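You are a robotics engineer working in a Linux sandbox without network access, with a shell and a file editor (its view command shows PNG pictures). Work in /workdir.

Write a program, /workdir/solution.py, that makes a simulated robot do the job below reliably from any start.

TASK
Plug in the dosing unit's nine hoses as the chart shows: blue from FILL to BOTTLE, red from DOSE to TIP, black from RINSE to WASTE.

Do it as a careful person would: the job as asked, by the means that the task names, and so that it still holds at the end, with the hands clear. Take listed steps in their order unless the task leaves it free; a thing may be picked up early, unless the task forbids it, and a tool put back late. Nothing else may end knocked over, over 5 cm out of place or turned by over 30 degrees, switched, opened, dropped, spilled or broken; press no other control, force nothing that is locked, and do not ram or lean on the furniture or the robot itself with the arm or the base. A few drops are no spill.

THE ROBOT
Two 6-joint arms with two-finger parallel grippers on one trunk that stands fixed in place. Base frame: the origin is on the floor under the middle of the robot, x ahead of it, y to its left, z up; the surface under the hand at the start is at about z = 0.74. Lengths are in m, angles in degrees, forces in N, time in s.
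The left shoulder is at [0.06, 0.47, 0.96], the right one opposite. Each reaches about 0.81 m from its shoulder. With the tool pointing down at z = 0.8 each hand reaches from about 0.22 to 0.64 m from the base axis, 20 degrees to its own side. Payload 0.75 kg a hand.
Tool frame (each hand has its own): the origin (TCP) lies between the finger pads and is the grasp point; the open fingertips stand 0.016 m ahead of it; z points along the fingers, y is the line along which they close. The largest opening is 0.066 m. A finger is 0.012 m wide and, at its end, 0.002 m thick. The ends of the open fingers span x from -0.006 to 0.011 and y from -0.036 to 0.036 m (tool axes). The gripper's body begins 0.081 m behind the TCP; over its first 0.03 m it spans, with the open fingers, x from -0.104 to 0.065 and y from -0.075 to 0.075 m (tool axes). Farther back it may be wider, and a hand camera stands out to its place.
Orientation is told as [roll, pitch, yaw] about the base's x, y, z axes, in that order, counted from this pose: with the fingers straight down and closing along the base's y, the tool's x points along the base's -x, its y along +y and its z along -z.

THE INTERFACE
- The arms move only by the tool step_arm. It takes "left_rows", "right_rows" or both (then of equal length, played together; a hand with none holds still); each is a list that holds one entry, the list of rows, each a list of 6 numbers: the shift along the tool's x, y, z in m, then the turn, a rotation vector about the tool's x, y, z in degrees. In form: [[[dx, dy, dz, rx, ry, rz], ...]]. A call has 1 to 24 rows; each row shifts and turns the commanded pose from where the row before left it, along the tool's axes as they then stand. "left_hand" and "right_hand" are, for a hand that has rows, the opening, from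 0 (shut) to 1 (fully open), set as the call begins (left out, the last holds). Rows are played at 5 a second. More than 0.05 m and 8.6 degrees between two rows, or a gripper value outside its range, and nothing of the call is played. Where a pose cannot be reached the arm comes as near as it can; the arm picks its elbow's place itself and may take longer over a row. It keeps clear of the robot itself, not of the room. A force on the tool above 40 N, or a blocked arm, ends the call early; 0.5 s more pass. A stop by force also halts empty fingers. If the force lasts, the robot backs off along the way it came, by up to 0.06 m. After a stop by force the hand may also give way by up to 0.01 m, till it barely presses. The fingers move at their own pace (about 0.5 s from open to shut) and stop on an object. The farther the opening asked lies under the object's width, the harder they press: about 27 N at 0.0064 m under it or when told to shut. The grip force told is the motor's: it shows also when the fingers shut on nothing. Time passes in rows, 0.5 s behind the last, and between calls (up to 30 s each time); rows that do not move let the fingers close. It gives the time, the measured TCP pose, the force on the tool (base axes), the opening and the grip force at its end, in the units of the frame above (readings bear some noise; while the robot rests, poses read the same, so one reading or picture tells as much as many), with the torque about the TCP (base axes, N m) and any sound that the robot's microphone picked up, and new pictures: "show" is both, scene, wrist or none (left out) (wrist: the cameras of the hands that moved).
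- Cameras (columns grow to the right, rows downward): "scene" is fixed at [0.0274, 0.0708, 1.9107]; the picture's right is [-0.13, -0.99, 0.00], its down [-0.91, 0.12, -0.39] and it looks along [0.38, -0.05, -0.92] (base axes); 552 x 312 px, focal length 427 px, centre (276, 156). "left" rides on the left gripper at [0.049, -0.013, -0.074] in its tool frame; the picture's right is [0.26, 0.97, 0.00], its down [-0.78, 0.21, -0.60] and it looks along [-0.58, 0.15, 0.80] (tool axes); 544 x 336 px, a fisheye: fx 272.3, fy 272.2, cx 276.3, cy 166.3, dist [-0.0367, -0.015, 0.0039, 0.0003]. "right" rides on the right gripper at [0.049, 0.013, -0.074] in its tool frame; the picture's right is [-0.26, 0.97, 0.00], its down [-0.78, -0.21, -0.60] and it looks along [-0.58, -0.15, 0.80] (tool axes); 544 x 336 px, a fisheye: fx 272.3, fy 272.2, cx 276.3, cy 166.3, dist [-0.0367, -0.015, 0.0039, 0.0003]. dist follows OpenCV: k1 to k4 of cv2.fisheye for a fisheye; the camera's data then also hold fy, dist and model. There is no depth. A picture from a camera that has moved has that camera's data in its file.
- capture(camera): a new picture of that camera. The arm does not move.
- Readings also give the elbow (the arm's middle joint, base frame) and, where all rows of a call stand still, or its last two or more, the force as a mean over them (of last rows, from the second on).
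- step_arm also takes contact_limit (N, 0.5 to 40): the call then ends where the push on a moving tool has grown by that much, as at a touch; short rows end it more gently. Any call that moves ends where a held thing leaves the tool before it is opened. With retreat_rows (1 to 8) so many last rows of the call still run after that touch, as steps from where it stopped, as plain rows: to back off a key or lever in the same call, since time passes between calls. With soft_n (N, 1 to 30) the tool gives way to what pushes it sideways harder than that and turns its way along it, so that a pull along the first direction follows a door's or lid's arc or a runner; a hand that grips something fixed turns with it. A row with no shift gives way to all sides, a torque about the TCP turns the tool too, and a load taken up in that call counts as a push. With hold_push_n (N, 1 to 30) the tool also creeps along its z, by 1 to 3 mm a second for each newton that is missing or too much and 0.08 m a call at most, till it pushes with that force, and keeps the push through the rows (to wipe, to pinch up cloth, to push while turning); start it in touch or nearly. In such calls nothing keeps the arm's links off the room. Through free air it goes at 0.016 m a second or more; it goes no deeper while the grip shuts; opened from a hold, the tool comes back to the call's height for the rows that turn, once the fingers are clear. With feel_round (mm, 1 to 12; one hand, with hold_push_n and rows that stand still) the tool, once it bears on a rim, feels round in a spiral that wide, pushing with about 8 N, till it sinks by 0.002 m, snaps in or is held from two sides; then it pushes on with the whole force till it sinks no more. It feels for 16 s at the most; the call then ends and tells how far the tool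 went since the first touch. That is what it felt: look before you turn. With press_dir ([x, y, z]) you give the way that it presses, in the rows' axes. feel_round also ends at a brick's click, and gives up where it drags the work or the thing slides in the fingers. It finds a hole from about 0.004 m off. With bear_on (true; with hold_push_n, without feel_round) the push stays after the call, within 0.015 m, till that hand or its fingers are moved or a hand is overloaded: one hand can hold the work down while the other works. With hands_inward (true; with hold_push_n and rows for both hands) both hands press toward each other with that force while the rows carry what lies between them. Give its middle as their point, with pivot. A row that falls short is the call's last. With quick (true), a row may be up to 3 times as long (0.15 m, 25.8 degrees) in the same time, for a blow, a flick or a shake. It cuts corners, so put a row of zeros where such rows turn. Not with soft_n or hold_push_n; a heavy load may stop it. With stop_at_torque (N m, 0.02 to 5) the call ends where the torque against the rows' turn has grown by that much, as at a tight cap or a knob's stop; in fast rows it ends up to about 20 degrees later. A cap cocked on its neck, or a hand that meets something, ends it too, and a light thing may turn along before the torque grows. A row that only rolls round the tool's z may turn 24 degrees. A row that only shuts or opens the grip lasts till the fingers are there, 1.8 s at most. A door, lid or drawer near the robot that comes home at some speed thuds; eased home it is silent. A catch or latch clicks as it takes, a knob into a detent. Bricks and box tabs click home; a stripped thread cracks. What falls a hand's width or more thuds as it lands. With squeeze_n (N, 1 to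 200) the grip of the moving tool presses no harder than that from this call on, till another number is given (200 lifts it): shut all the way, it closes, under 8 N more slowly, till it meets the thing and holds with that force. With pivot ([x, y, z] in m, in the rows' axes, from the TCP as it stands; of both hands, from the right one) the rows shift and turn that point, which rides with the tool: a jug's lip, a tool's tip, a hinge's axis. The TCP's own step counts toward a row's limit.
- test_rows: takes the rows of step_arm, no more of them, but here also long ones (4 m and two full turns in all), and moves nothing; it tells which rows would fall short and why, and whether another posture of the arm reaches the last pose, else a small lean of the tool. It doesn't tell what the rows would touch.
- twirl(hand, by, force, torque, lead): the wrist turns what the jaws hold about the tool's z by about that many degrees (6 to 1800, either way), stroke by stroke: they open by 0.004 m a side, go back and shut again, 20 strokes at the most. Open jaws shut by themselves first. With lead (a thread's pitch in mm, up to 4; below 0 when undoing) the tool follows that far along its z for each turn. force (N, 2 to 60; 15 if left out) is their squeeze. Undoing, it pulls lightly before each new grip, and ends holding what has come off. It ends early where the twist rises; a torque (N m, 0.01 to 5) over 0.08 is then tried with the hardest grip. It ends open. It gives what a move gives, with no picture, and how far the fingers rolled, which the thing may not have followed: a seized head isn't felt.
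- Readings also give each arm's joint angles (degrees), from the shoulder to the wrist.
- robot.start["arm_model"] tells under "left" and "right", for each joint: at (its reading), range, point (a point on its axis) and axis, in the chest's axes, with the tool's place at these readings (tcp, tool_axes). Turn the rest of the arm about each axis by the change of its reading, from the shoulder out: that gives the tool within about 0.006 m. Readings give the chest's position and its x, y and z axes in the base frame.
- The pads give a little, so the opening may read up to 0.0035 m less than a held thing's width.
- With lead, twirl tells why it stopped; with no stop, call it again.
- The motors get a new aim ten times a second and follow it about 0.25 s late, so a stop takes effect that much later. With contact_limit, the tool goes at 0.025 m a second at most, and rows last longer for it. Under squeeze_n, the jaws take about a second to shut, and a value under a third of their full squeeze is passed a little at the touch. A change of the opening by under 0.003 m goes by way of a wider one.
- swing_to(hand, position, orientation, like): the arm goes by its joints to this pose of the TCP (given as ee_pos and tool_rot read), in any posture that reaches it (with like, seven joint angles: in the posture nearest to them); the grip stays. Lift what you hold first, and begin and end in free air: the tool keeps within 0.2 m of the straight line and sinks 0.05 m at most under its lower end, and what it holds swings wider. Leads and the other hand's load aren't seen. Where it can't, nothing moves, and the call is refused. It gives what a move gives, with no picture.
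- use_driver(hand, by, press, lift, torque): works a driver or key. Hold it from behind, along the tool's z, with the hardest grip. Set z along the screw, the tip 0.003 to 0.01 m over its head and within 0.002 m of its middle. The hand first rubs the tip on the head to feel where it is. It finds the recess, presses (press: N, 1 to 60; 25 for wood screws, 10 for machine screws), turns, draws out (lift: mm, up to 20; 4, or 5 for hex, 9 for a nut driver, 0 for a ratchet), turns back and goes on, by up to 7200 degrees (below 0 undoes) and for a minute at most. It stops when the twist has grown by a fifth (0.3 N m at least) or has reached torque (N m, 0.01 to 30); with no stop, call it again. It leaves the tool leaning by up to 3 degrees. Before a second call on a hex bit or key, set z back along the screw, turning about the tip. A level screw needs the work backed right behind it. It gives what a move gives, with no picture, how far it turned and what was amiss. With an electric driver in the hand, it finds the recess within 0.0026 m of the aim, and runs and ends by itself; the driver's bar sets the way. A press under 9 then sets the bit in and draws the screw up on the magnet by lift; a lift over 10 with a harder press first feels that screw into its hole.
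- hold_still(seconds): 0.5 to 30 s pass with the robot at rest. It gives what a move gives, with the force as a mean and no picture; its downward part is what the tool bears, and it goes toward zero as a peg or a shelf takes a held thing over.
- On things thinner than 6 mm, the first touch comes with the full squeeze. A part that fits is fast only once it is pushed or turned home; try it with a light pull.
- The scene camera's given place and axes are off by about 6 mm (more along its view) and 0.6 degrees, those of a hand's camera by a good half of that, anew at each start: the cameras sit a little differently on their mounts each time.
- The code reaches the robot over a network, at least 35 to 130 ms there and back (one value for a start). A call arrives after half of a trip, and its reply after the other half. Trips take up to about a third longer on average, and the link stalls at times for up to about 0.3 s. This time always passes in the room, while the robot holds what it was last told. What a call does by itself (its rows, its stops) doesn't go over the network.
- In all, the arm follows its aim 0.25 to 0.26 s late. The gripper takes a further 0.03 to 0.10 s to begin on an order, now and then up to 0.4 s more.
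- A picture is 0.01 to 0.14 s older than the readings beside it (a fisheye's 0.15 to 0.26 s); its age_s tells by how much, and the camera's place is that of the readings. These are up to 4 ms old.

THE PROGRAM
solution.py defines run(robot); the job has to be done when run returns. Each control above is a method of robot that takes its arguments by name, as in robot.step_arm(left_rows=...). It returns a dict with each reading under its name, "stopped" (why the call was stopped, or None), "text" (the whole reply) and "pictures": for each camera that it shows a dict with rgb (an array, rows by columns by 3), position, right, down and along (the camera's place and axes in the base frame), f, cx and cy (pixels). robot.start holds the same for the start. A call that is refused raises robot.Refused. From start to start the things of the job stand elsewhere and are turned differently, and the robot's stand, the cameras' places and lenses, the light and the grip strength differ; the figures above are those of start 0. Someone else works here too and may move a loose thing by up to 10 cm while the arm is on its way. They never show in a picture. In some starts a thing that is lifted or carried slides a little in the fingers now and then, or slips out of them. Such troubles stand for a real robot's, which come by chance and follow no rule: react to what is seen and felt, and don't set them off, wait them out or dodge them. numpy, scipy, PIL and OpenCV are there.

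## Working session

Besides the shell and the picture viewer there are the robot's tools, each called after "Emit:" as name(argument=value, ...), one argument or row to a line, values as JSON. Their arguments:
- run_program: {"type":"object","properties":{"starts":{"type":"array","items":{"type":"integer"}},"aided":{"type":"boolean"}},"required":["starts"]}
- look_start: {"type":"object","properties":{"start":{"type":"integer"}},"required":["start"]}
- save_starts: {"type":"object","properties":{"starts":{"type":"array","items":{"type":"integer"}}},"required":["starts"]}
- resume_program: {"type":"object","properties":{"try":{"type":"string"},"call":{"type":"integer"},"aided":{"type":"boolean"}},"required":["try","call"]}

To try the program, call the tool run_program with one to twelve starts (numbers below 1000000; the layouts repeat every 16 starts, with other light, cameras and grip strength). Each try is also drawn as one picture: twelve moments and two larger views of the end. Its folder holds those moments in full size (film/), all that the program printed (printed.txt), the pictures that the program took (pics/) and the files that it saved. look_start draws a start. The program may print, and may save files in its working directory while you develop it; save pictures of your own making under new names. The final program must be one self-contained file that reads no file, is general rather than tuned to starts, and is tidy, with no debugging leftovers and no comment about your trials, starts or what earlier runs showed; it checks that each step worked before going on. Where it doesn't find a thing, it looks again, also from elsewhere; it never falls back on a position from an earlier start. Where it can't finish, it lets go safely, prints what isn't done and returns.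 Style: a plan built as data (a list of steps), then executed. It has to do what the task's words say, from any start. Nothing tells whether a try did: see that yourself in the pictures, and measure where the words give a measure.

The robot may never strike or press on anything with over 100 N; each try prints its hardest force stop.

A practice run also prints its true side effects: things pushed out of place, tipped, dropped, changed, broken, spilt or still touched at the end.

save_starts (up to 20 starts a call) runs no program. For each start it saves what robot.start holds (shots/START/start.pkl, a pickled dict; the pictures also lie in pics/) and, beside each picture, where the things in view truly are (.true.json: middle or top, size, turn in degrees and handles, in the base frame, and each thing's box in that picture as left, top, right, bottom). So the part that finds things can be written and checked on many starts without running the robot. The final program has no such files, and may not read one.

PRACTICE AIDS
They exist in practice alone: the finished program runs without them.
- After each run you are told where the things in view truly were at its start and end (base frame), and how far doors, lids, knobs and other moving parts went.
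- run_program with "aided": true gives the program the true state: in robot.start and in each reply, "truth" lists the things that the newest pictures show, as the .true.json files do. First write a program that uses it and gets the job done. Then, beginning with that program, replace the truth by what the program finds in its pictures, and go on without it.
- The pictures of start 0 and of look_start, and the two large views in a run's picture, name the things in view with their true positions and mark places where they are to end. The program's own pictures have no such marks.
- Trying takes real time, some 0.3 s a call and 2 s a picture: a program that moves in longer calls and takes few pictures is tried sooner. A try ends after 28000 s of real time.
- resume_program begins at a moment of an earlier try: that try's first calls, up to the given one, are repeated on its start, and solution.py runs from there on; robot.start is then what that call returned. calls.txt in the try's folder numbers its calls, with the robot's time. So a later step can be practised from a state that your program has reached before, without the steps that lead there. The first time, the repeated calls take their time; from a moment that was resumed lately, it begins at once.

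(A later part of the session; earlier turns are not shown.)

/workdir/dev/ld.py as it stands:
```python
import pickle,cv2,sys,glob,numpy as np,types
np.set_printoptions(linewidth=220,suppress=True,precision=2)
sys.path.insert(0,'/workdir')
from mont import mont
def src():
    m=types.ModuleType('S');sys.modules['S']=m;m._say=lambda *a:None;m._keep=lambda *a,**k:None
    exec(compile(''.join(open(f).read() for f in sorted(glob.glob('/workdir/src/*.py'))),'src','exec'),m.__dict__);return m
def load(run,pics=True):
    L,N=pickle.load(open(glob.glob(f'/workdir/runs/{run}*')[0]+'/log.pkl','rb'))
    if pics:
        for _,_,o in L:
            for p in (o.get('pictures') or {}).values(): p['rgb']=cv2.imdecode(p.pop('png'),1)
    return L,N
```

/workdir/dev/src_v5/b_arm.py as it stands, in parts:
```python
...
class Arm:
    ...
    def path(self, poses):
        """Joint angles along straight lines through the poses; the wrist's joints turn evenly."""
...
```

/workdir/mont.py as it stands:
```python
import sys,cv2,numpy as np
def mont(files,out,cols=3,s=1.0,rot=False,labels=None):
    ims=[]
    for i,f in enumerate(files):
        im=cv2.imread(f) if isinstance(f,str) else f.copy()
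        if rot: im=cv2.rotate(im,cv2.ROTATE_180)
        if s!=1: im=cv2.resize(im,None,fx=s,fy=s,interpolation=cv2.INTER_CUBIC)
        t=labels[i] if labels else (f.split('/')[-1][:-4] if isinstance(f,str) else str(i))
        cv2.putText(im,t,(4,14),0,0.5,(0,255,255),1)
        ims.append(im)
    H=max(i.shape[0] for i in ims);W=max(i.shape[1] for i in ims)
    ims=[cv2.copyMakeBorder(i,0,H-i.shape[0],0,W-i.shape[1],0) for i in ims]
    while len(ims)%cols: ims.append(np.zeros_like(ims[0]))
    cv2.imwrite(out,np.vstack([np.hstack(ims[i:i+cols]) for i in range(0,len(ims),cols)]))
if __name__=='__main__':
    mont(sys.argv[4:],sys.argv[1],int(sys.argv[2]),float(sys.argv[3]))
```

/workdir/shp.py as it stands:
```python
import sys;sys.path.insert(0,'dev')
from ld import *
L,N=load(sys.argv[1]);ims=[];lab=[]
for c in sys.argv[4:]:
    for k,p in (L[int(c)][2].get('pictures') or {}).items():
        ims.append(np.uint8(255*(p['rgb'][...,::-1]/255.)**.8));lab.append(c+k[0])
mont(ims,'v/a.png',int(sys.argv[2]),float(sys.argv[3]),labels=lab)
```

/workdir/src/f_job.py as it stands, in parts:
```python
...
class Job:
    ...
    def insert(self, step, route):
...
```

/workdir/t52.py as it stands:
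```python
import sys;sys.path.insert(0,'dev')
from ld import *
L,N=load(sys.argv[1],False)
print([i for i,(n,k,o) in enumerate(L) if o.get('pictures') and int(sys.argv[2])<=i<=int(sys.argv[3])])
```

```bash
cd /workdir && cat src/e_hand.py; cat dev/harness.py; cat dev/mk.sh dev/mkx.sh; cat dev/state.py
```

```text
# ---------------------------------------------------------------- the hands at the unit

# A finger from tip to root: least and most x, how far it stands outside the gap, and z.
FINGER = np.array([[-0.006, 0.007, 0.003, 0.016], [-0.012, 0.016, 0.017, -0.02], [-0.022, 0.025, 0.036, -0.055]])
FINGER = np.vstack([np.linspace(FINGER[0], FINGER[1], 4)[:-1], np.linspace(FINGER[1], FINGER[2], 4)])
PALM = np.array([[-0.104, 0], [-0.104, 0.035], [-0.072, 0.055], [-0.04, 0.075], [0, 0.075], [0.03, 0.075], [0.07, 0.04]])
HULL = np.array([[x, side * y, z] for x, y in PALM for side in (1, -1) for z in (-0.081, -0.12)]
                + [[x, y, -0.055] for x in (0.04, 0.07) for y in (-0.035, 0, 0.035)]
                + [[0.05 * np.cos(a), 0.05 * np.sin(a), -0.2] for a in np.arange(8) * np.pi / 4])
OBSTACLES = np.vstack([UNIT_BOXES, WALL])
TRAVEL = 0.115
STIFFNESS = np.array([62, 170, 230, 42, 80, np.inf])


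def finger_points(gap):
    return np.array([[x, side * (gap / 2 + out), z] for *ends, out, z in FINGER for x in ends for side in (1, -1)])


def raised(pose, height):
    return shifted(pose, max(height - pose[2, 3], 0) * Z)


def facing(tool):
    """The way that a hand looks: the heading of a plug that it holds."""
    return np.arctan2(-tool[0, 1], tool[1, 1])


class Hand:
    """An arm that is moved in the unit's frame and kept clear of the unit, the wall and the pedestal."""

    def __init__(self, arm, calibration):
        self.arm, self.calibration, self.sign = arm, calibration, arm.sign
        self.fix = np.eye(4)
        self.park_pose = tool_pose([0.34, 0.44 * arm.sign, 1.08])

    @property
    def unit(self):
        return self.calibration.unit @ self.fix

    @property
    def tool(self):
        return inverse(self.unit) @ self.arm.pose()

    def mirrored(self, place, yaw, tilt, roll):
        """This hand's counterpart to a pose of the right one; angles in degrees."""
        return tool_pose(np.multiply(place, [1, -self.sign, 1]), -self.sign * yaw * DEG, tilt * DEG, -self.sign * roll * DEG)

    def margin(self, pose):
        return self.arm.margin(self.unit @ pose)

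    def above(self, pose, height):
        """A pose raised to a height, and drawn toward the shoulder as far as the arm's reach demands."""
        inward = direction((carried(inverse(self.unit), self.arm.shoulder) - pose[:3, 3]) * [1, 1, 0])
        options = [shifted(raised(pose, height), step * inward) for step in np.arange(0, 0.07, 0.015)]
        return max(options, key=lambda option: min(self.margin(option), DEG))

    def winding(self, pose):
        """Where a hand faces in a pose, counted past half a turn the way that the wrist gets there."""
        q = self.arm.solve(self.unit @ pose)
        rough = q[0] - q[5] - q[3] * np.cos(q[4])
        return rough + wrapped(facing(pose) - rough)

    def clearance(self, pose, gap):
        points = carried(pose, np.vstack([finger_points(gap), HULL]))
        spare = min(box_distance(points, OBSTACLES).min(), box_distance(carried(self.unit, points), PEDESTAL).min())
        q = self.arm.solve(self.unit @ pose)
        if q is None:
            return spare
        joints = carried(inverse(self.unit), self.arm.links(q)[:2])
        return min(spare, box_distance(joints, WALL).min() - 0.055)

    def allows(self, pose, gap, spare=0.006):
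        return self.margin(pose) >= 0 and self.clearance(pose, gap) >= spare

    def is_clear(self, route, gap):
        """Whether a route can be played, and keeps off everything as well as its ends do."""
        if any(self.margin(pose) < 0 for pose in route[:-1]):
            return False
        try:
            path = self.arm.path([self.unit @ pose for pose in route])
        except Trouble:
            return False
        spare = [self.clearance(inverse(self.unit) @ self.arm.pose(q), gap) for q in [*path[::2], path[-1]]]
        return min(spare) >= min(0.012, spare[0] - 0.002, spare[-1] - 0.002)

    def first_clear(self, routes, gap):
        for route in routes:
            if self.is_clear(route, gap):
                return route
        raise Trouble(f"the {self.arm.side} hand finds no free way")

    def go(self, *poses, **options):
        camera = self.arm.move(*(self.unit @ pose for pose in poses), **options)
        return camera and camera.seen_from(self.unit)

    def hubs(self, start, end, height):
        """Two poses over the open table where the hand has room to turn from one pose to the other."""
        place = [-0.07, 0.3 * self.sign, height]
        return [shifted(pose, place - pose[:3, 3]) for pose in (start, end)]

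    def routes_to(self, pose):
        """Ways for the open hand to a pose, over all hoses."""
        start = self.tool
        step = difference(start, pose)
        if norm(step[:3]) < 0.06 and norm(step[3:]) < 40 * DEG:
            yield [pose]
        for height in (TRAVEL, 0.18, 0.25):
            up, over = self.above(start, height), self.above(pose, height)
            yield [up, over, pose]
            yield [up, *self.hubs(start, pose, height), over, pose]
        yield [self.above(start, TRAVEL), *self.hubs(start, pose, 0.18), pose]

    def gets_to(self, pose):
        return any(self.is_clear(route, FULL_GAP) for route in self.routes_to(pose))

    def travel(self, pose, look=False):
        return self.go(*self.first_clear(self.routes_to(pose), FULL_GAP), gap=FULL_GAP, look=look)

    def settle(self, pose, tolerance, tries):
        for _ in range(tries):
            if norm(self.tool[:2, 3] - pose[:2, 3]) < tolerance:
                return
            self.go(pose)

    def view(self, point, height, yaw=0.0, tilts=(-12, 0, 12, 24)):
        """A pose from which the camera sees a point between the fingertips, or None."""
        for turn, tilt, share in product((0, 30, -30, 70, -70), tilts, (1, 0.8)):
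            pose = tool_pose([0, 0, 0], yaw + turn * DEG, tilt * DEG)
            eye = carried(pose, self.arm.mount[:3, 3])
            sight = carried(pose, 0.016 * Z) - eye
            pose = shifted(pose, point + sight * share * height / sight[2] - eye)
            if self.margin(pose) > 3 * DEG and self.allows(pose, FULL_GAP, 0.02) and self.gets_to(pose):
                return pose
        return None

    def creep(self, shift, way=None):
        """Shifts the aim without turning it. No joint turns against a way, as friction would hold it."""
        arm = self.arm
        wrist = self.unit[:3, :3].T @ arm.jacobian(arm.joints, -arm.hand * Z)[:, :3]
        if way is not None:
            senses = np.sign(np.linalg.solve(wrist, way))
            shift = wrist @ (senses * (senses * np.linalg.solve(wrist, shift)).clip(0))
        aim = arm.solve(shifted(arm.pose(arm.aim), self.unit[:3, :3] @ shift))
        if aim is None:
            raise Trouble("a pose is out of reach")
        arm.play([aim])

    def touch(self):
        """Comes down till the fingertips rest lightly on something."""
        start = self.tool[2, 3]
        for _ in range(8):
            _say("    touch", (self.tool[2, 3] - start) * 1000, self.arm.force)
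            if self.arm.force[2] > 6.7:
                break
            self.creep(-0.0013 * Z)
        self.relax()

    def press(self, pose, lead, point, force):
        """Aims so far past a pose that the soft joints put a force on a point of the tool there."""
        arm, q = self.arm, self.arm.solve(self.unit @ pose)
        if q is None:
            raise Trouble("a pose is out of reach")
        arm.play([q - arm.offsets + lead + self.unit[:3, :3] @ force @ arm.jacobian(q, point) / STIFFNESS])

    def relax(self):
        """Takes the aim back to where the arm stands, so that it presses on nothing."""
        self.arm.play([self.arm.reading + self.arm.lead.mean(0)] * 2)

    def resync(self):
        """Makes the aim known again after a stop."""
        if not self.arm.synced:
            self.arm.swing(self.arm.pose())

    def park(self):
        if self.calibration.unit is None:
            self.arm.move(self.park_pose)
        else:
            self.travel(inverse(self.unit) @ self.park_pose)




# ==== development harness
import pickle as _pickle, time as _time, traceback as _tb, os as _os
np.set_printoptions(linewidth=220, suppress=True, precision=2)
_LOG = []; _NOTES = []
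class _Logged:
    def __init__(s, robot):
        s._r = robot; s.start = robot.start; s.Refused = robot.Refused; _LOG.append(('start', {}, robot.start))
    def __getattr__(s, name):
        def call(**k):
            o = getattr(s._r, name)(**k); _LOG.append((name, k, o)); return o
        return call
def _say(*a):
    t = [o['time'] for _, _, o in _LOG if 'time' in o][-1]
    _OUT.write(f'[{len(_LOG)-1} {t}] ' + ' '.join(str(np.round(x, 2)) if isinstance(x, (float, np.ndarray)) else str(x) for x in a) + '\n'); _OUT.flush()
def _keep(kind, **k): _NOTES.append((kind, len(_LOG) - 1, k))
_run = run
def run(robot):
    global _OUT
    _OUT = open('dbg.txt', 'w'); t = _time.time()
    try: _run(_Logged(robot))
    except BaseException:
        _OUT.write(_tb.format_exc()); raise
    finally:
        _say('wall', _time.time() - t, 'cpu', _time.process_time())
        for _, _, o in _LOG:
            for p in (o.get('pictures') or {}).values():
                if 'rgb' in p: p['png'] = cv2.imencode('.png', p.pop('rgb'))[1]
        _pickle.dump((_LOG, _NOTES), open('log.pkl', 'wb'))
#!/bin/bash
cd /workdir; cat src/*.py dev/harness.py > solution.py; echo "_STEPS = ${1:-99}" >> solution.py; python3 -m py_compile solution.py
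#!/bin/bash
cd /workdir; cat src/*.py $1 dev/harness.py > solution.py; echo "_STEPS = 99" >> solution.py; python3 -m py_compile solution.py
from ld import *
import re
def job_at(S,run,upto,side):
    """A Job with the bench replayed up to a call."""
    L,N=load(run)
    class R: start=L[0][2]
    job=S.Job(R); dbg=open(glob.glob(f'/workdir/runs/{run}*')[0]+'/dbg.txt').read()
    hand=job.hands[side=='right']
    last=[(c,k) for kind,c,k in N if kind=='look' and c<=upto and k['side']==side][-1]
    lead=[(c,k) for kind,c,k in N if kind=='lead' and c==last[0]][-1][1]
    hand.arm.note(L[last[0]][2]); hand.arm.offsets=lead['q']-hand.arm.reading
    job.calibration.unit=hand.arm.pose()@np.linalg.inv(last[1]['tool'])
    hand.arm.mount=np.linalg.inv(last[1]['tool'])@last[1]['pose']
    for kind,c,k in N:
        if kind=='look' and c<=upto: job.bench.update(S.Camera(dict(L[c][2]['pictures'][k['side']]),k['pose']),k['tool'],0.066,k['seated'])
    return job,hand,L,N
```

```bash
cd /workdir && cat t44.py; python3 t44.py 023_start38 left 556 600; grep -n -A70 "^\[55[0-9] " runs/023_start38*/dbg.txt | head -120
```

```text
import sys;sys.path.insert(0,'dev')
from ld import *
L,N=load(sys.argv[1],False); s=sys.argv[2]
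for c in range(int(sys.argv[3]),int(sys.argv[4])+1):
    n,k,o=L[c]
    if s+'_ee_pos' in o: print(c,n[:5],len(k.get(s+'_rows',[[]])[0]),o['time'],'gap',o[s+'_finger_gap'],o[s+'_ee_pos'],o[s+'_tool_rot'],np.delete(o[s+'_joint angles'],2),o[s+'_ft_force'],(o['stopped'] or '')[:60],list((o.get('pictures') or {}).keys()))
556 step_ 3 932.5 gap 0.0129 [0.5123, 0.0092, 0.8404] [-5.1, -21.9, -1.0] [ 49.4  57.6  41.1 -14.1  63.3  51.7] [-8.1, 10.8, -4.6]  []
557 step_ 3 933.8 gap 0.0248 [0.5121, 0.009, 0.8405] [-5.2, -21.8, -1.0] [ 49.4  57.6  41.1 -14.   63.3  51.7] [-0.4, 1.4, -0.6]  []
558 step_ 9 936.2 gap 0.0248 [0.4913, 0.0103, 0.8881] [-5.0, -21.7, -1.1] [ 50.9  50.7  45.2 -14.2  66.6  52.5] [11.6, -14.6, -2.5]  []
559 step_ 22 941.3 gap 0.0661 [0.3417, 0.1727, 0.8234] [0.6, -21.9, 92.3] [ 52.3  34.5  88.9 -12.3  75.4 149.8] [1.2, -0.7, 3.9]  ['left']
560 step_ 10 944.6 gap 0.022 [0.3398, 0.206, 0.7753] [-0.1, -20.2, 90.6] [ 49.9  34.9  99.4 -14.4  62.3 149. ] [1.0, -1.5, 4.1]  ['left']
561 step_ 1 945.8 gap 0.022 [0.3443, 0.2049, 0.7736] [-0.1, -19.9, 91.3] [ 49.4  35.5  98.4 -14.2  62.3 149. ] [-3.2, 2.5, 2.0]  []
562 step_ 1 946.5 gap 0.022 [0.3422, 0.2073, 0.7718] [0.2, -20.2, 91.9] [ 49.3  35.6  98.9 -13.9  62.3 149.5] [1.1, -1.6, 2.6]  []
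563 step_ 2 947.5 gap 0.0224 [0.3382, 0.2076, 0.7618] [0.3, -20.8, 91.9] [ 49.8  36.9  99.1 -14.2  61.5 150.4] [-1.7, 0.1, 4.5]  []
564 step_ 1 948.3 gap 0.022 [0.3385, 0.2077, 0.7597] [0.2, -20.8, 91.8] [ 49.8  37.1  99.1 -14.3  61.2 150.5] [-0.5, -0.3, 2.2]  []
565 step_ 1 949.1 gap 0.022 [0.3383, 0.208, 0.7588] [0.2, -20.8, 91.9] [ 49.8  37.3  99.1 -14.4  61.  150.6] [0.2, 0.2, 3.2]  []
566 step_ 1 949.9 gap 0.022 [0.3384, 0.208, 0.7587] [0.2, -20.8, 91.9] [ 49.8  37.3  99.2 -14.4  61.  150.6] [0.5, -0.3, 6.8]  []
567 step_ 2 950.8 gap 0.022 [0.3384, 0.2079, 0.7587] [0.2, -20.7, 92.0] [ 49.8  37.3  99.2 -14.3  61.  150.6] [-0.4, 0.4, -0.9]  []
568 step_ 3 956.8 gap 0.0126 [0.3403, 0.208, 0.7595] [0.0, -20.5, 92.0] [ 49.6  37.1  99.1 -14.4  60.8 150.5] [2.1, -3.0, -2.3]  []
569 step_ 9 959.2 gap 0.0119 [0.3438, 0.2048, 0.7963] [-1.2, -19.1, 92.5] [ 49.5  32.   99.3 -14.   63.9 149.6] [4.5, -4.2, -5.5]  ['left']
570 step_ 23 964.6 gap 0.0119 [0.4862, 0.0803, 0.8382] [4.3, -21.9, -4.0] [ 48.7  44.4  67.  -21.8  57.7  55.4] [-4.5, 5.7, 2.1]  ['left']
571 step_ 9 967.3 gap 0.0119 [0.4916, 0.0712, 0.8389] [3.2, -22.3, -4.3] [ 48.7  45.8  64.4 -21.1  57.6  54.4] [-6.7, 6.1, 2.0]  ['left']
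572 step_ 1 968.3 gap 0.0119 [0.5005, 0.0804, 0.8384] [3.3, -22.3, -3.6] [ 47.4  45.8  64.3 -21.1  57.5  53.9] [-3.0, 2.3, 2.8]  []
573 step_ 1 969.1 gap 0.0119 [0.5028, 0.0779, 0.8402] [3.0, -22.5, -3.6] [ 47.4  46.2  63.2 -20.8  57.9  53.5] [-7.9, 8.3, 1.2]  []
574 step_ 1 969.9 gap 0.0119 [0.5036, 0.0768, 0.8399] [3.0, -22.4, -3.6] [ 47.4  46.6  62.6 -20.8  58.1  53.4] [-8.0, 9.0, 1.7]  []
575 step_ 1 970.7 gap 0.0119 [0.5043, 0.0761, 0.8392] [3.0, -22.4, -3.6] [ 47.4  46.9  62.2 -20.7  58.3  53.3] [-7.1, 8.5, 1.0]  []
576 step_ 1 971.5 gap 0.0119 [0.5061, 0.0763, 0.8389] [3.1, -22.4, -3.8] [ 47.2  47.1  61.8 -20.6  58.4  52.9] [-8.1, 6.6, 2.1]  []
577 step_ 1 972.5 gap 0.0119 [0.5039, 0.0833, 0.8248] [4.1, -20.9, -3.7] [ 46.8  48.   62.6 -20.2  58.3  52.8] [0.2, -0.5, -2.8] stopped in row 1 (left hand): the force on the tool passed i []
578 step_ 2 973.5 gap 0.0119 [0.5052, 0.0821, 0.8278] [3.9, -21.0, -3.9] [ 46.7  47.9  62.2 -20.1  58.5  52.4] [5.1, -7.1, -3.4]  []
579 step_ 11 976.3 gap 0.0119 [0.4903, 0.0805, 0.839] [3.1, -21.9, -3.9] [ 48.   44.3  67.1 -21.   56.6  54.5] [9.7, -12.1, -3.2]  ['left']
580 step_ 12 979.5 gap 0.0123 [0.5013, 0.0798, 0.8518] [-14.6, -1.5, -2.3] [37.8 48.2 55.5 11.9 67.1 31.4] [-4.5, 2.5, 2.2]  ['left']
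581 step_ 1 980.5 gap 0.0123 [0.503, 0.0788, 0.8452] [-14.8, -1.7, -2.3] [37.7 48.9 55.4 12.1 66.2 31.2] [-4.8, 3.3, 3.1]  []
582 step_ 10 983.1 gap 0.0129 [0.4817, 0.0787, 0.8451] [-14.7, -1.6, -2.5] [39.1 44.9 63.  12.2 62.5 31.6] [10.5, -8.8, -2.4]  ['left']
583 step_ 9 985.6 gap 0.0129 [0.4931, 0.0773, 0.836] [-14.1, 1.2, -3.7] [38.  50.3 54.4 13.2 68.8 30.4] [-9.8, 8.0, 1.5]  ['left']
584 step_ 1 986.6 gap 0.0129 [0.4959, 0.0787, 0.8372] [-14.1, 1.2, -3.6] [37.7 50.6 53.5 13.2 69.4 30.3] [-11.2, 8.6, 0.3]  []
585 step_ 1 987.4 gap 0.0129 [0.4997, 0.0789, 0.838] [-14.2, 1.1, -3.5] [37.5 51.1 52.5 13.2 69.8 30.2] [-11.5, 9.0, 0.0]  []
586 step_ 1 988.1 gap 0.0129 [0.5006, 0.0796, 0.8357] [-14.1, 1.2, -3.6] [37.4 51.6 52.1 13.2 69.9 30.1] [-10.9, 8.8, 1.9]  []
587 step_ 1 988.9 gap 0.0126 [0.5023, 0.0784, 0.8362] [-14.2, 1.2, -3.7] [37.3 52.1 50.9 13.2 70.5 30. ] [-14.4, 19.3, -0.1]  []
588 step_ 1 989.7 gap 0.0123 [0.5, 0.0819, 0.8311] [-13.3, 2.4, -3.5] [37.2 52.6 50.8 13.  71.6 30.4] [-17.2, 13.9, 0.1]  []
589 step_ 1 990.6 gap 0.0021 [0.4979, 0.0784, 0.8309] [-13.7, 2.3, -3.9] [37.6 52.6 50.9 13.4 71.2 30.1] [-1.7, -1.4, 2.3]  []
590 step_ 2 991.5 gap 0.0021 [0.4976, 0.0785, 0.83] [-13.7, 2.3, -3.8] [37.6 52.6 51.1 13.4 71.1 30.2] [8.5, -7.1, 1.0]  []
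591 step_ 9 993.9 gap 0.0021 [0.4851, 0.0794, 0.8291] [-13.6, 2.4, -3.9] [38.3 49.9 56.4 13.6 68.4 30.2] [13.9, -9.7, -3.1]  ['left']
592 step_ 2 994.9 gap 0.0021 [0.4853, 0.0788, 0.8287] [-13.8, 2.2, -3.8] [38.3 49.9 56.5 13.6 68.  30.2] [0.2, -0.8, -0.5]  []
593 step_ 2 995.9 gap 0.0021 [0.4855, 0.0787, 0.8289] [-13.8, 2.2, -3.8] [38.3 49.9 56.5 13.6 68.  30.2] [5.4, -4.3, -0.4]  []
594 step_ 3 997.3 gap 0.0262 [0.4856, 0.0786, 0.829] [-13.9, 2.1, -3.8] [38.3 49.9 56.6 13.6 67.9 30.2] [4.7, -3.5, -0.1]  []
595 step_ 2 998.3 gap 0.0259 [0.4875, 0.0768, 0.8512] [-14.3, 1.5, -3.8] [38.3 48.4 55.1 13.5 70.1 30.7] [2.4, -1.0, -6.1]  []
596 swing 0 999.1 gap 0.0259 [0.4864, 0.0774, 0.8471] [-14.0, 2.0, -3.8] [38.3 48.8 55.2 13.4 70.2 30.7] [0.4, -0.1, 2.9]  []
597 step_ 10 1001.7 gap 0.0661 [0.4027, 0.0588, 0.8996] [3.4, 0.6, -2.9] [50.9 43.  54.7 -1.8 85.3 48.1] [8.3, -10.2, -1.9]  ['left']
598 step_ 24 1008.0 gap 0.0661 [0.4302, 0.1462, 0.9101] [-2.0, 9.7, 120.4] [ 40.7  23.9  86.3   1.4  59.9 160.6] [8.4, -7.9, -0.6]  ['left']
599 step_ 20 1013.9 gap 0.0661 [0.4148, 0.1333, 0.9096] [-7.6, -6.8, 11.2] [44.  23.3 87.3 -1.3 59.3 55.3] [6.9, -6.4, -1.6]  []
600 step_ 20 1018.5 gap 0.0661 [0.4006, 0.1219, 0.9091] [10.2, -2.7, -99.2] [ 47.4  23.2  87.6  -4.9  59.6 -49.5] [6.7, -8.2, -1.2]  []
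500:[550 927.3]     push 3.0 [ 2.02 -0.47  0.37] [ 0.04  0.07 -0.17] [-15.9  14.4   0.3] 12.9 0
501:[551 928.1]     push 4.5 [ 2.81 -0.6   0.41] [-0.12  0.17 -0.07] [-18.4  14.4   1.3] 12.9 0
502:[552 928.8]     push 6.0 [ 3.32 -0.71  0.62] [-0.11  0.2   0.21] [-20.8  13.4   0.9] 12.9 0
503:[553 929.6]     push 7.5 [ 3.94 -0.73  0.75] [-0.17  0.08  0.04] [-21.6  15.2   1.3] 12.9 0
504:[554 930.4]     push 9.0 [ 6.43 -0.57  1.04] [-0.02 -0.31  0.18] [-16.5   7.6   0.8] 12.9 1
505:[555 931.3]     push 9.0 [ 7.85 -0.88  0.94] [-0.1  -0.29  0.47] [-23.3  11.2   0.8] 12.9 1
506:[558 936.2]   seated ['heard: snap', 'heard: snap']
507:[558 936.2] ===== blue hose into ACID FILL left
508:[558 936.2] hover [-137.7   283.25  -28.  ] 95.92 pitch 0.48 cost 1.68 gap 22.0
509-[560 944.6]   relocate [ 1.32 -0.04  0.  ] [-12.42   1.17   1.13] 0.43
510-[563 947.5]     touch 0.0 [-1.7  0.1  4.5]
511-[564 948.3]     touch -2.09 [-0.5 -0.3  2.2]
512-[565 949.1]     touch -2.98 [0.2 0.2 3.2]
513-[566 949.9]     touch -3.08 [ 0.5 -0.3  6.8]
514-[567 950.8]   down -0.37 [0.39 2.66 0.  ] [-0.4  0.4 -0.9]
515-[569 959.2]   held [-0.04  0.05  9.65] off [-0.41  0.05  2.78 -9.99  2.03  0.  ] scores 0.35 0.39 SLID 11.9
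516-[570 964.6]   align 17 [0.25 0.28 0.21]
517-[570 964.6]   held [-0.26 -0.01  9.91] off [ 0.31 -0.05 -0.16  8.62 -0.44  0.04] scores 0.39 0.39  11.9
518-[571 967.3]   align 29 [0.13 0.27 0.37]
519-[571 967.3]   held [-0.26  0.08  9.9 ] off [ 0.3   0.03 -0.15 13.33 -0.28  0.11] scores 0.36 0.36  11.9
520-[571 967.3]     steer [-14.58  -4.9   -0.63]
521-[572 968.3]     steer [-5.63  4.66 -1.11]
522-[572 968.3]     steer [-5.63  4.66 -1.11]
523-[573 969.1]     steer [-3.25  2.05  0.82]
524-[574 969.9]     steer [-2.44  0.92  0.49]
525-[575 970.7]     push 0.0 [-1.73  0.21 -0.2 ] [ 0. -0.  0.] [-7.1  8.5  1. ] 11.9 0
526-[576 971.5]     push 1.5 [ 0.1   0.35 -0.48] [-0.02 -0.02  0.19] [-8.1  6.6  2.1] 11.9 0
527-[577 972.5]     push stopped the left arm stopped: stopped in row 1 (left hand): the force on the tool passed its limit at 104 N (the readings are from after the stop); the commanded pose is now the measured one
528-[579 976.3]   align None [0.13 0.27 0.37]
529-[579 976.3]   held [-2.48  0.11  8.28] off [  1.76   0.07   2.18  13.4  -22.4    2.3 ] scores 0.03 0.34 SLID 11.9
530-[580 979.5]   align None [0.13 0.27 0.37]
531-[580 979.5]   held [-2.6  -0.22  8.4 ] off [ 0.12 -0.32 -0.13 11.09 -0.16  0.17] scores 0.35 0.38  12.3
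532-[580 979.5]     steer [-3.53  0.88 16.81]
533-[580 979.5]     steer [-3.53  0.88 16.81]
534-[580 979.5]     steer [-3.53  0.88 16.81]
535-[580 979.5]     steer [-3.53  0.88 16.81]
536-[581 980.5]     steer [-1.71 -0.08 10.34]
537-[582 983.1]   align 32 [ 0.13 -0.32  0.7 ]
538-[582 983.1]   held [-2.24  0.03  8.31] off [ -0.24  -0.08  -0.03 -13.75  -1.12   0.05] scores 0.3 0.36  12.9
539-[583 985.6]   align 32 [ 0.63 -0.19  0.98]
540-[583 985.6]   held [-2.65  0.    8.48] off [  0.17  -0.11  -0.2  -11.69   0.08   0.05] scores 0.34 0.35  12.9
541-[583 985.6]     steer [-12.49  -1.8   -0.95]
542-[584 986.6]     steer [-9.68 -0.37  0.26]
543-[585 987.4]     steer [-5.84 -0.15  1.13]
544-[586 988.1]     steer [-4.95  0.51 -1.22]
545-[587 988.9]     steer [-3.24 -0.77 -0.68]
546-[588 989.7]     push 0.0 [-5.76  2.82 -6.42] [-0.94  1.08 -0.48] [-17.2  13.9   0.1] 12.3 0
547-[589 990.6]     push 1.5 [-7.83 -0.88 -6.51] [-0.55  1.1  -0.09] [-1.7 -1.4  2.3] 2.1 0
548-[591 993.9]   align None [ 0.63 -0.19  0.98]
549-[591 993.9] TROUBLE the left hand does not hold a plug
550-[597 1001.7] search
551-[598 1008.0] search
552-[601 1023.5] search
553-[604 1038.4] search
554-[607 1052.0] search
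555-[608 1055.8] search
556-[610 1064.4] search
557-[611 1068.1] search
558-[612 1071.9] search
559-[613 1075.9] search
560-[614 1080.1] search
561-[615 1085.3] search
562-[616 1089.5] search
563-[617 1093.7] search
564-[618 1097.4] search
565-[619 1101.3] TROUBLE no blue plug lies where it can be taken
566-[619 1101.3] ===== red hose into ACID DOSE left
567-[619 1101.3] hover [ 32.64 244.   -28.  ] 20.96 pitch 0.17 cost 0.74 gap 32.0
568-[621 1109.3]   relocate [-0.19 -0.31  3.76] [-0.97 19.53  4.17] 0.37
569-[625 1114.0]     touch 0.0 [-6.7  5.   3.1]
570-[626 1114.8]     touch -2.41 [-8.4  6.6  3.2]
571-[627 1115.6]     touch -3.59 [-7.5  5.5  2.7]
572-[628 1116.3]     touch -4.09 [-10.2   6.2   5.2]
573-[629 1117.1]     touch -4.19 [-11.    7.2   6.9]
574-[630 1118.1]   down -0.04 [ 0.1  -1.17  0.  ] [-4.8  3.4  2.1]
575-[632 1121.9]   held [0.1  0.06 4.94] off [-0.16  0.06  1.11 -5.56  3.94  0.43] scores 0.3 0.38 SLID 12.6
576-[633 1127.5]   align 20 [ 0.47 -0.18  0.55]
577-[633 1127.5]   held [0.32 0.01 4.63] off [-0.32 -0.05  0.19 -0.22  0.8   0.05] scores 0.37 0.42  12.6
578-[634 1130.1]   align 23 [0.99 0.2  0.23]
```

```bash
cd /workdir && python3 t44.py 023_start62 left 480 506; grep -n "^\[\(48\|49\|50\)[0-9] " runs/023_start62*/dbg.txt | head -60; python3 t52.py 023_start62 478 506
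```

```text
480 step_ 1 770.7 gap 0.0128 [0.4097, 0.0799, 0.7852] [-0.1, -19.5, 2.0] [ 54.2  40.6  85.3 -22.8  45.3  71. ] [-20.2, 7.9, -1.0]  []
481 step_ 2 771.6 gap 0.0128 [0.4095, 0.08, 0.7853] [0.0, -19.5, 2.0] [ 54.2  40.6  85.3 -22.8  45.4  71. ] [-3.8, 3.5, -2.1]  []
482 step_ 3 773.0 gap 0.025 [0.4096, 0.0799, 0.7855] [0.0, -19.5, 2.0] [ 54.2  40.6  85.2 -22.8  45.4  71. ] [-1.3, 2.6, -1.2]  []
483 step_ 9 775.4 gap 0.025 [0.3904, 0.0804, 0.8339] [0.1, -19.7, 1.9] [ 56.1  33.6  87.5 -21.7  50.4  70.7] [5.9, -7.6, -4.1]  []
484 step_ 17 779.7 gap 0.0659 [0.4241, 0.1172, 0.8906] [-4.5, -1.4, -72.5] [ 42.3  35.3  70.4   4.7  75.5 -31.5] [-8.1, 6.7, -1.3]  []
485 step_ 19 784.1 gap 0.0659 [0.4597, 0.1529, 0.8281] [-0.3, -29.0, -143.3] [  28.6   48.8   62.7   26.2   82.7 -121.6] [2.4, -0.7, 2.8]  ['left']
486 step_ 10 787.4 gap 0.0288 [0.4279, 0.1443, 0.7853] [1.7, -21.9, -146.1] [  33.2   45.2   76.6   22.7   67.1 -123.2] [-7.9, 7.8, 14.8]  ['left']
487 step_ 1 788.3 gap 0.0288 [0.4289, 0.1438, 0.7845] [2.4, -21.7, -146.4] [  33.2   45.1   77.    22.8   66.2 -123.6] [-6.4, 7.5, 24.1]  []
488 step_ 1 789.0 gap 0.0288 [0.429, 0.1429, 0.7837] [2.8, -21.6, -146.1] [  33.2   45.    77.4   23.1   65.5 -123.5] [-7.3, 9.1, 30.6]  []
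489 step_ 1 790.0 gap 0.0288 [0.4284, 0.1431, 0.7844] [2.6, -21.8, -146.2] [  33.2   44.9   77.4   23.2   65.8 -123.6] [-4.0, 3.0, 1.0] stopped in row 1 (left hand): the force on the tool passed i []
490 step_ 3 791.2 gap 0.0288 [0.4262, 0.1417, 0.7856] [1.4, -21.7, -143.2] [  33.6   44.7   77.6   23.    65.8 -120.5] [-5.3, 5.3, 13.3]  []
491 step_ 2 792.1 gap 0.0288 [0.4236, 0.1391, 0.7873] [0.1, -21.7, -140.2] [  34.    44.4   77.7   22.9   65.8 -117.1] [-7.7, 7.3, 13.8]  []
492 step_ 3 793.3 gap 0.0288 [0.4234, 0.139, 0.7874] [0.1, -21.6, -140.0] [  34.    44.4   77.7   22.8   65.8 -116.9] [-7.3, 5.4, 14.1]  []
493 step_ 8 795.5 gap 0.0288 [0.4256, 0.1444, 0.8215] [-3.4, -20.9, -130.1] [  33.5   40.5   77.7   21.7   69.3 -106.3] [-0.9, 0.8, -5.1]  []
494 swing 0 796.2 gap 0.0288 [0.4253, 0.1453, 0.8189] [-3.8, -20.8, -130.0] [  33.5   40.8   77.7   21.6   69.3 -106.3] [-0.1, 0.2, 2.5]  []
495 step_ 15 799.9 gap 0.0659 [0.4049, 0.1373, 0.8944] [-18.0, -1.6, -72.2] [ 37.5  34.8  72.3  15.7  82.4 -38.4] [4.1, -2.6, -3.4]  []
496 step_ 17 803.9 gap 0.0659 [0.3822, 0.1241, 0.9091] [-0.8, 14.0, 1.0] [42.7 33.1 71.5 10.3 85.1 42. ] [0.7, 0.4, -4.0]  ['left']
497 step_ 16 808.8 gap 0.0659 [0.4221, 0.1424, 0.8799] [-19.4, -1.6, -76.5] [ 35.8  39.6  66.9  15.7  85.5 -43.9] [-9.6, 7.1, 0.1]  []
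498 step_ 18 812.9 gap 0.0659 [0.4538, 0.1547, 0.823] [-1.0, -22.5, -142.8] [  30.8   45.7   67.7   20.8   77.2 -118.8] [1.8, -1.1, 2.7]  ['left']
499 step_ 9 816.1 gap 0.0288 [0.4318, 0.1474, 0.7853] [1.3, -21.0, -143.8] [  32.9   44.9   77.    22.    66.2 -121. ] [-2.3, 3.4, 11.8]  ['left']
500 step_ 1 817.0 gap 0.0288 [0.4326, 0.1468, 0.7841] [2.2, -20.7, -143.7] [  33.    44.6   77.8   22.2   64.8 -121.2] [1.6, 2.7, 19.1]  []
501 step_ 1 817.7 gap 0.0288 [0.4323, 0.1465, 0.7842] [2.1, -20.8, -143.4] [  33.    44.6   77.8   22.4   64.8 -121. ] [-0.7, 5.0, 26.8]  []
502 step_ 1 818.5 gap 0.0288 [0.4314, 0.1462, 0.7849] [1.7, -21.0, -142.8] [  33.    44.6   77.7   22.4   65.1 -120.4] [-7.3, 10.9, 34.0]  []
503 step_ 8 819.6 gap 0.0288 [0.4317, 0.1464, 0.785] [1.8, -21.0, -143.2] [  32.9   44.6   77.7   22.5   65.2 -120.9] [-2.7, 1.5, 0.7] stopped in row 3 (left hand): the force on the tool passed i []
504 step_ 2 820.6 gap 0.0288 [0.4306, 0.1463, 0.7859] [0.7, -20.6, -141.3] [  33.2   44.5   77.6   21.8   65.5 -118.5] [-6.1, 9.0, 17.3]  []
505 step_ 2 821.5 gap 0.0288 [0.4285, 0.1462, 0.7873] [-0.6, -20.7, -139.7] [  33.4   44.5   77.3   21.4   66.4 -116.5] [-10.7, 10.7, 17.7]  []
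506 step_ 3 822.7 gap 0.0288 [0.4285, 0.1463, 0.7873] [-0.7, -20.6, -139.7] [  33.5   44.5   77.3   21.4   66.4 -116.4] [-11.2, 11.3, 17.6]  []
431:[480 770.7]     push 10.5 [ 8.59 -0.48 -0.13] [-0.08 -0.31  0.75] [-20.2   7.9  -1. ] 12.8 1
432:[483 775.4]   seated ['heard: snap', 'heard: snap']
433:[483 775.4] ===== blue hose into ACID BOTTLE left
434:[483 775.4] hover [ -5.58 218.14 -28.  ] -173.07 pitch 0.03 cost 3.8 gap 29.2
435:[486 787.4]   relocate [ 1.36  0.13 -0.  ] [0.22 0.8  1.29] 0.48
436:[489 790.0] TROUBLE the left arm stopped: stopped in row 1 (left hand): the force on the tool passed its limit at 47 N (the readings are from after the stop); the commanded pose is now the measured one
437:[496 803.9] hover [ -5.24 219.41 -28.  ] -172.6 pitch 0.0 cost 4.16 gap 29.2
438:[499 816.1]   relocate [ 1.24 -0.24 -0.  ] [ 0.62  0.81 -0.07] 0.5
439:[503 819.6] TROUBLE the left arm stopped: stopped in row 3 (left hand): the force on the tool passed its limit at 40 N (the readings are from after the stop); the commanded pose is now the measured one
[485, 486, 496, 498, 499]
```

```bash
cd /workdir && python3 shp.py 023_start62 2 2 485 486 496 499 && python3 - <<'E'
import sys;sys.path.insert(0,'dev')
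from ld import *
L,N=load('023_start38',False)
for c in range(574,580):
    n,k,o=L[c]; print(c,k); print(o['text'][:900]); print()
E
```

```text
574 {'left_rows': [[[-0.0007607685449484425, -0.0009943196660558429, 0.0008201648185179877, 3.863010354166892e-15, 2.025675865379247e-15, -2.1119549920966134e-15]]]}
time: 969.9
left_ee_pos: [0.5036, 0.0768, 0.8399]
left_tool_rot: [3.0, -22.4, -3.6]
left_ft_force: [-8.0, 9.0, 1.7]
left_ft_torque: [-0.15, -0.2, -0.15]
left_finger_gap: 0.0119
left_finger_force: 32.4
left_joint angles: [47.4, 46.6, 0.0, 62.6, -20.8, 58.1, 53.4]
left_elbow: [0.2351, 0.2801, 1.1228]
right_ee_pos: [0.3352, -0.4442, 1.0895]
right_tool_rot: [-2.4, -1.4, 1.5]
right_ft_force: [0.6, 0.2, 0.0]
right_ft_torque: [-0.01, 0.04, 0.01]
right_finger_gap: 0.0655
right_finger_force: 0.1
right_joint angles: [7.2, -16.2, 0.0, 101.6, -2.6, 93.5, 5.5]
right_elbow: [0.0339, -0.4729, 1.265]
left joints allow a turn about the tool's z of: [220.0, -120.0]
chest position: [-0.0, -0.0, 0.9601]
chest axes: [[1.0, 0.0, 0.0], [0.0, 1.0, 0.0], [0.0, 0.0, 1.0]]

575 {'left_rows': [[[-0.001281121759586723, -0.0003719656035960084, 0.0007982190902592334, -0.004989414223956977, 0.0024032392816596003, -0.005548823221526345]]]}
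time: 970.7
left_ee_pos: [0.5043, 0.0761, 0.8392]
left_tool_rot: [3.0, -22.4, -3.6]
left_ft_force: [-7.1, 8.5, 1.0]
left_ft_torque: [-0.13, -0.23, -0.1]
left_finger_gap: 0.0119
left_finger_force: 33.4
left_joint angles: [47.4, 46.9, 0.0, 62.2, -20.7, 58.3, 53.3]
left_elbow: [0.2361, 0.2791, 1.1221]
right_ee_pos: [0.3352, -0.4442, 1.0895]
right_tool_rot: [-2.4, -1.4, 1.5]
right_ft_force: [-0.1, -0.3, -0.6]
right_ft_torque: [0.02, -0.01, -0.02]
right_finger_gap: 0.0655
right_finger_force: 0.1
right_joint angles: [7.2, -16.2, 0.0, 101.6, -2.6, 93.5, 5.5]
right_elbow: [0.0339, -0.4729, 1.265]
left joints allow a turn about the tool's z of: [220.0, -120.0]
chest position: [-0.0, -0.0, 0.9601]
chest axes: [[1.0, 0.0, 0.0], [0.0, 1.0, 0.0], [0.0, 0.0, 1.0]]

576 {'left_rows': [[[-0.005410540180364465, 0.004411199983433478, 0.0011022132548261787, -0.187252809374685, -0.3209614795047474, -0.39649646512681547]]]}
time: 971.5
left_ee_pos: [0.5061, 0.0763, 0.8389]
left_tool_rot: [3.1, -22.4, -3.8]
left_ft_force: [-8.1, 6.6, 2.1]
left_ft_torque: [-0.14, -0.09, -0.04]
left_finger_gap: 0.0119
left_finger_force: 33.3
left_joint angles: [47.2, 47.1, 0.0, 61.8, -20.6, 58.4, 52.9]
left_elbow: [0.2371, 0.2789, 1.121]
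right_ee_pos: [0.3352, -0.4442, 1.0895]
right_tool_rot: [-2.4, -1.4, 1.5]
right_ft_force: [-0.3, 0.7, 0.0]
right_ft_torque: [0.0, 0.02, 0.03]
right_finger_gap: 0.0655
right_finger_force: 0.0
right_joint angles: [7.2, -16.2, 0.0, 101.6, -2.6, 93.5, 5.5]
right_elbow: [0.0339, -0.4729, 1.265]
left joints allow a turn about the tool's z of: [220.0, -120.0]
chest position: [-0.0001, -0.0, 0.9601]
chest axes: [[1.0, 0.0, 0.0001], [0.0, 1.0, 0.0], [-0.0001, 0.0, 1.0]]

577 {'left_rows': [[[-0.001646824393250812, 0.00012524960002874286, 0.0007154581383702618, -0.0071446314588914615, 0.0034368770042625015, -0.005990353964353941]]]}
time: 972.5
left_ee_pos: [0.5039, 0.0833, 0.8248]
left_tool_rot: [4.1, -20.9, -3.7]
left_ft_force: [0.2, -0.5, -2.8]
left_ft_torque: [-0.23, -0.06, -0.02]
left_finger_gap: 0.0119
left_finger_force: 32.9
left_joint angles: [46.8, 48.0, 0.0, 62.6, -20.2, 58.3, 52.8]
left_elbow: [0.2401, 0.279, 1.1169]
right_ee_pos: [0.3352, -0.4442, 1.0895]
right_tool_rot: [-2.4, -1.4, 1.5]
right_ft_force: [0.2, -0.5, -1.1]
right_ft_torque: [0.05, 0.0, -0.01]
right_finger_gap: 0.0655
right_finger_force: 0.0
right_joint angles: [7.2, -16.2, 0.0, 101.6, -2.6, 93.5, 5.5]
right_elbow: [0.0339, -0.4729, 1.265]
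left joints allow a turn about the tool's z of: [220.0, -120.0]
chest position: [-0.0, -0.0, 0.9601]
chest axes: [[1.0, 0.0, 0.0], [0.0, 1.0, 0.0], [0.0, 0.0, 1.0]]
stops so far: 1, the hardest at 104 N
stopped in row 1 (left hand): the force on the tool passed its limit at 104 N (the readings are from af

578 {'left_rows': [[[-0.009646412464813126, 0.00018598410679443456, -0.008979056290533749, 1.037909363889946, -1.0446309076942097, -0.5725778541105907], [1.1102230246251565e-16, 0.0, 0.0, -3.682183883187398e-16, -1.5902773407317584e-15, 4.939476971186761e-17]]]}
time: 973.5
left_ee_pos: [0.5052, 0.0821, 0.8278]
left_tool_rot: [3.9, -21.0, -3.9]
left_ft_force: [5.1, -7.1, -3.4]
left_ft_torque: [0.24, 0.13, 0.07]
left_finger_gap: 0.0119
left_finger_force: 33.2
left_joint angles: [46.7, 47.9, 0.0, 62.2, -20.1, 58.5, 52.4]
left_elbow: [0.2401, 0.279, 1.1169]
right_ee_pos: [0.3352, -0.4442, 1.0895]
right_tool_rot: [-2.4, -1.4, 1.5]
right_ft_force: [-0.2, 0.3, -0.3]
right_ft_torque: [-0.01, 0.02, 0.03]
right_finger_gap: 0.0655
right_finger_force: 0.1
right_joint angles: [7.2, -16.2, 0.0, 101.6, -2.6, 93.5, 5.5]
right_elbow: [0.0339, -0.4729, 1.265]
left joints allow a turn about the tool's z of: [220.0, -120.0]
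chest position: [-0.0, -0.0, 0.9601]
chest axes: [[1.0, 0.0, 0.0], [0.0, 1.0, 0.0], [0.0, 0.0, 1.0]]
stops so far: 1, the hardest at 104 N

579 {'left_rows': [[[-0.0009216566317433728, -0.0005338158517951552, -0.0006978004797983939, 0.10629772489657881, -0.11956595469039302, -0.0489306071433104], [-0.0010120954376811042, -0.0017196764813008358, -0.007463215366612874, 0.44496767189657266, -0.387494826024835, 0.2877326273081193], [0.0025829464478267505, -0.00035786616809227456, -0.0009380802715378556, 0.05778586617170479, 0.07082702164176492, -0.050994070257222024], [0.0032000062365233894, -0.00019077180423901496, -0.0012689246908719198, 0.007192500914584495, 0.002061025735142617, 0.0069282648564319375], [0.0038643207071146213, -0.0002534606548604268, -0.0015363933582493994, 0.018721322981207735, -0.00418646103958265, 0.00997287216272861], [0.0031829682319711727, -0.00022996219349330493, -0.0012694017334315966, 0.023813428653007902, -0.008839603546476943, 0.00949876799825971], [0.00236019510310026, -0.00014156552012925538, -0.0009353229982307365, 0.018578598839628865, -0.005957529308801977, 0.007820439243193644], [0.00152383152689195, -7.852306763908579e-05, -0.0006012136091405607, 0.012403289996151668, -0.0035723709770673837, 0.005391896251852356], [0.0006788910778339208, -3.177662505604584e-05, -0.0002671837445937797, 0.00562769711432842, -0.0015216861685830485, 0.002487384110053513], [0.0, 2.7755575615628914e-17, 0.0, -1.2785631234762108e-16, 2.560756146930628e-15, 8.774824667303046e-17], [0.0, 0.0, 0.0, -1.2785631234762108e-16, 2.560756146930628e-15, 8.774824667303046e-17]]], 'show': 'wrist'}
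time: 976.3
left_ee_pos: [0.4903, 0.0805, 0.839]
left_tool_rot: [3.1, -21.9, -3.9]
left_ft_force: [9.7, -12.1, -3.2]
left_mean force: [9.45, -10.6, -2.91]
left_ft_torque: [0.13, 0.15, 0.05]
left_finger_gap: 0.0119
left_finger_force: 34.1
left_joint angles: [48.0, 44.3, 0.0, 67.1, -21.0, 56.6, 54.5]
left_elbow: [0.2279, 0.2829, 1.133]
right_ee_pos: [0.3352, -0.4442, 1.0895]
right_tool_rot: [-2.4, -1.4, 1.5]
right_ft_force: [0.6, 0.1, 0.5]
right_mean force: [-0.04, 0.1, 0.07]
right_ft_torque: [0.01, -0.02, -0.01]
right_finger_gap: 0.0655
right_finger_force: 0.0
right_joint angles: [7.2, -16.2, 0.0, 101.6, -2.6, 93.5, 5.5]
right_elbow: [0.0339, -0.4729, 1.265]
left joints allow a turn about the tool's z of: [230.0, -120.0]
chest position: [-0.0, -0.0, 0.9601]
chest axes: [[1.0, 0.0, 0.0], [0.0, 1.0, 0.0], [0.0, 0.0, 1.0]]
stops so far: 1, the hardest at 104 N
```

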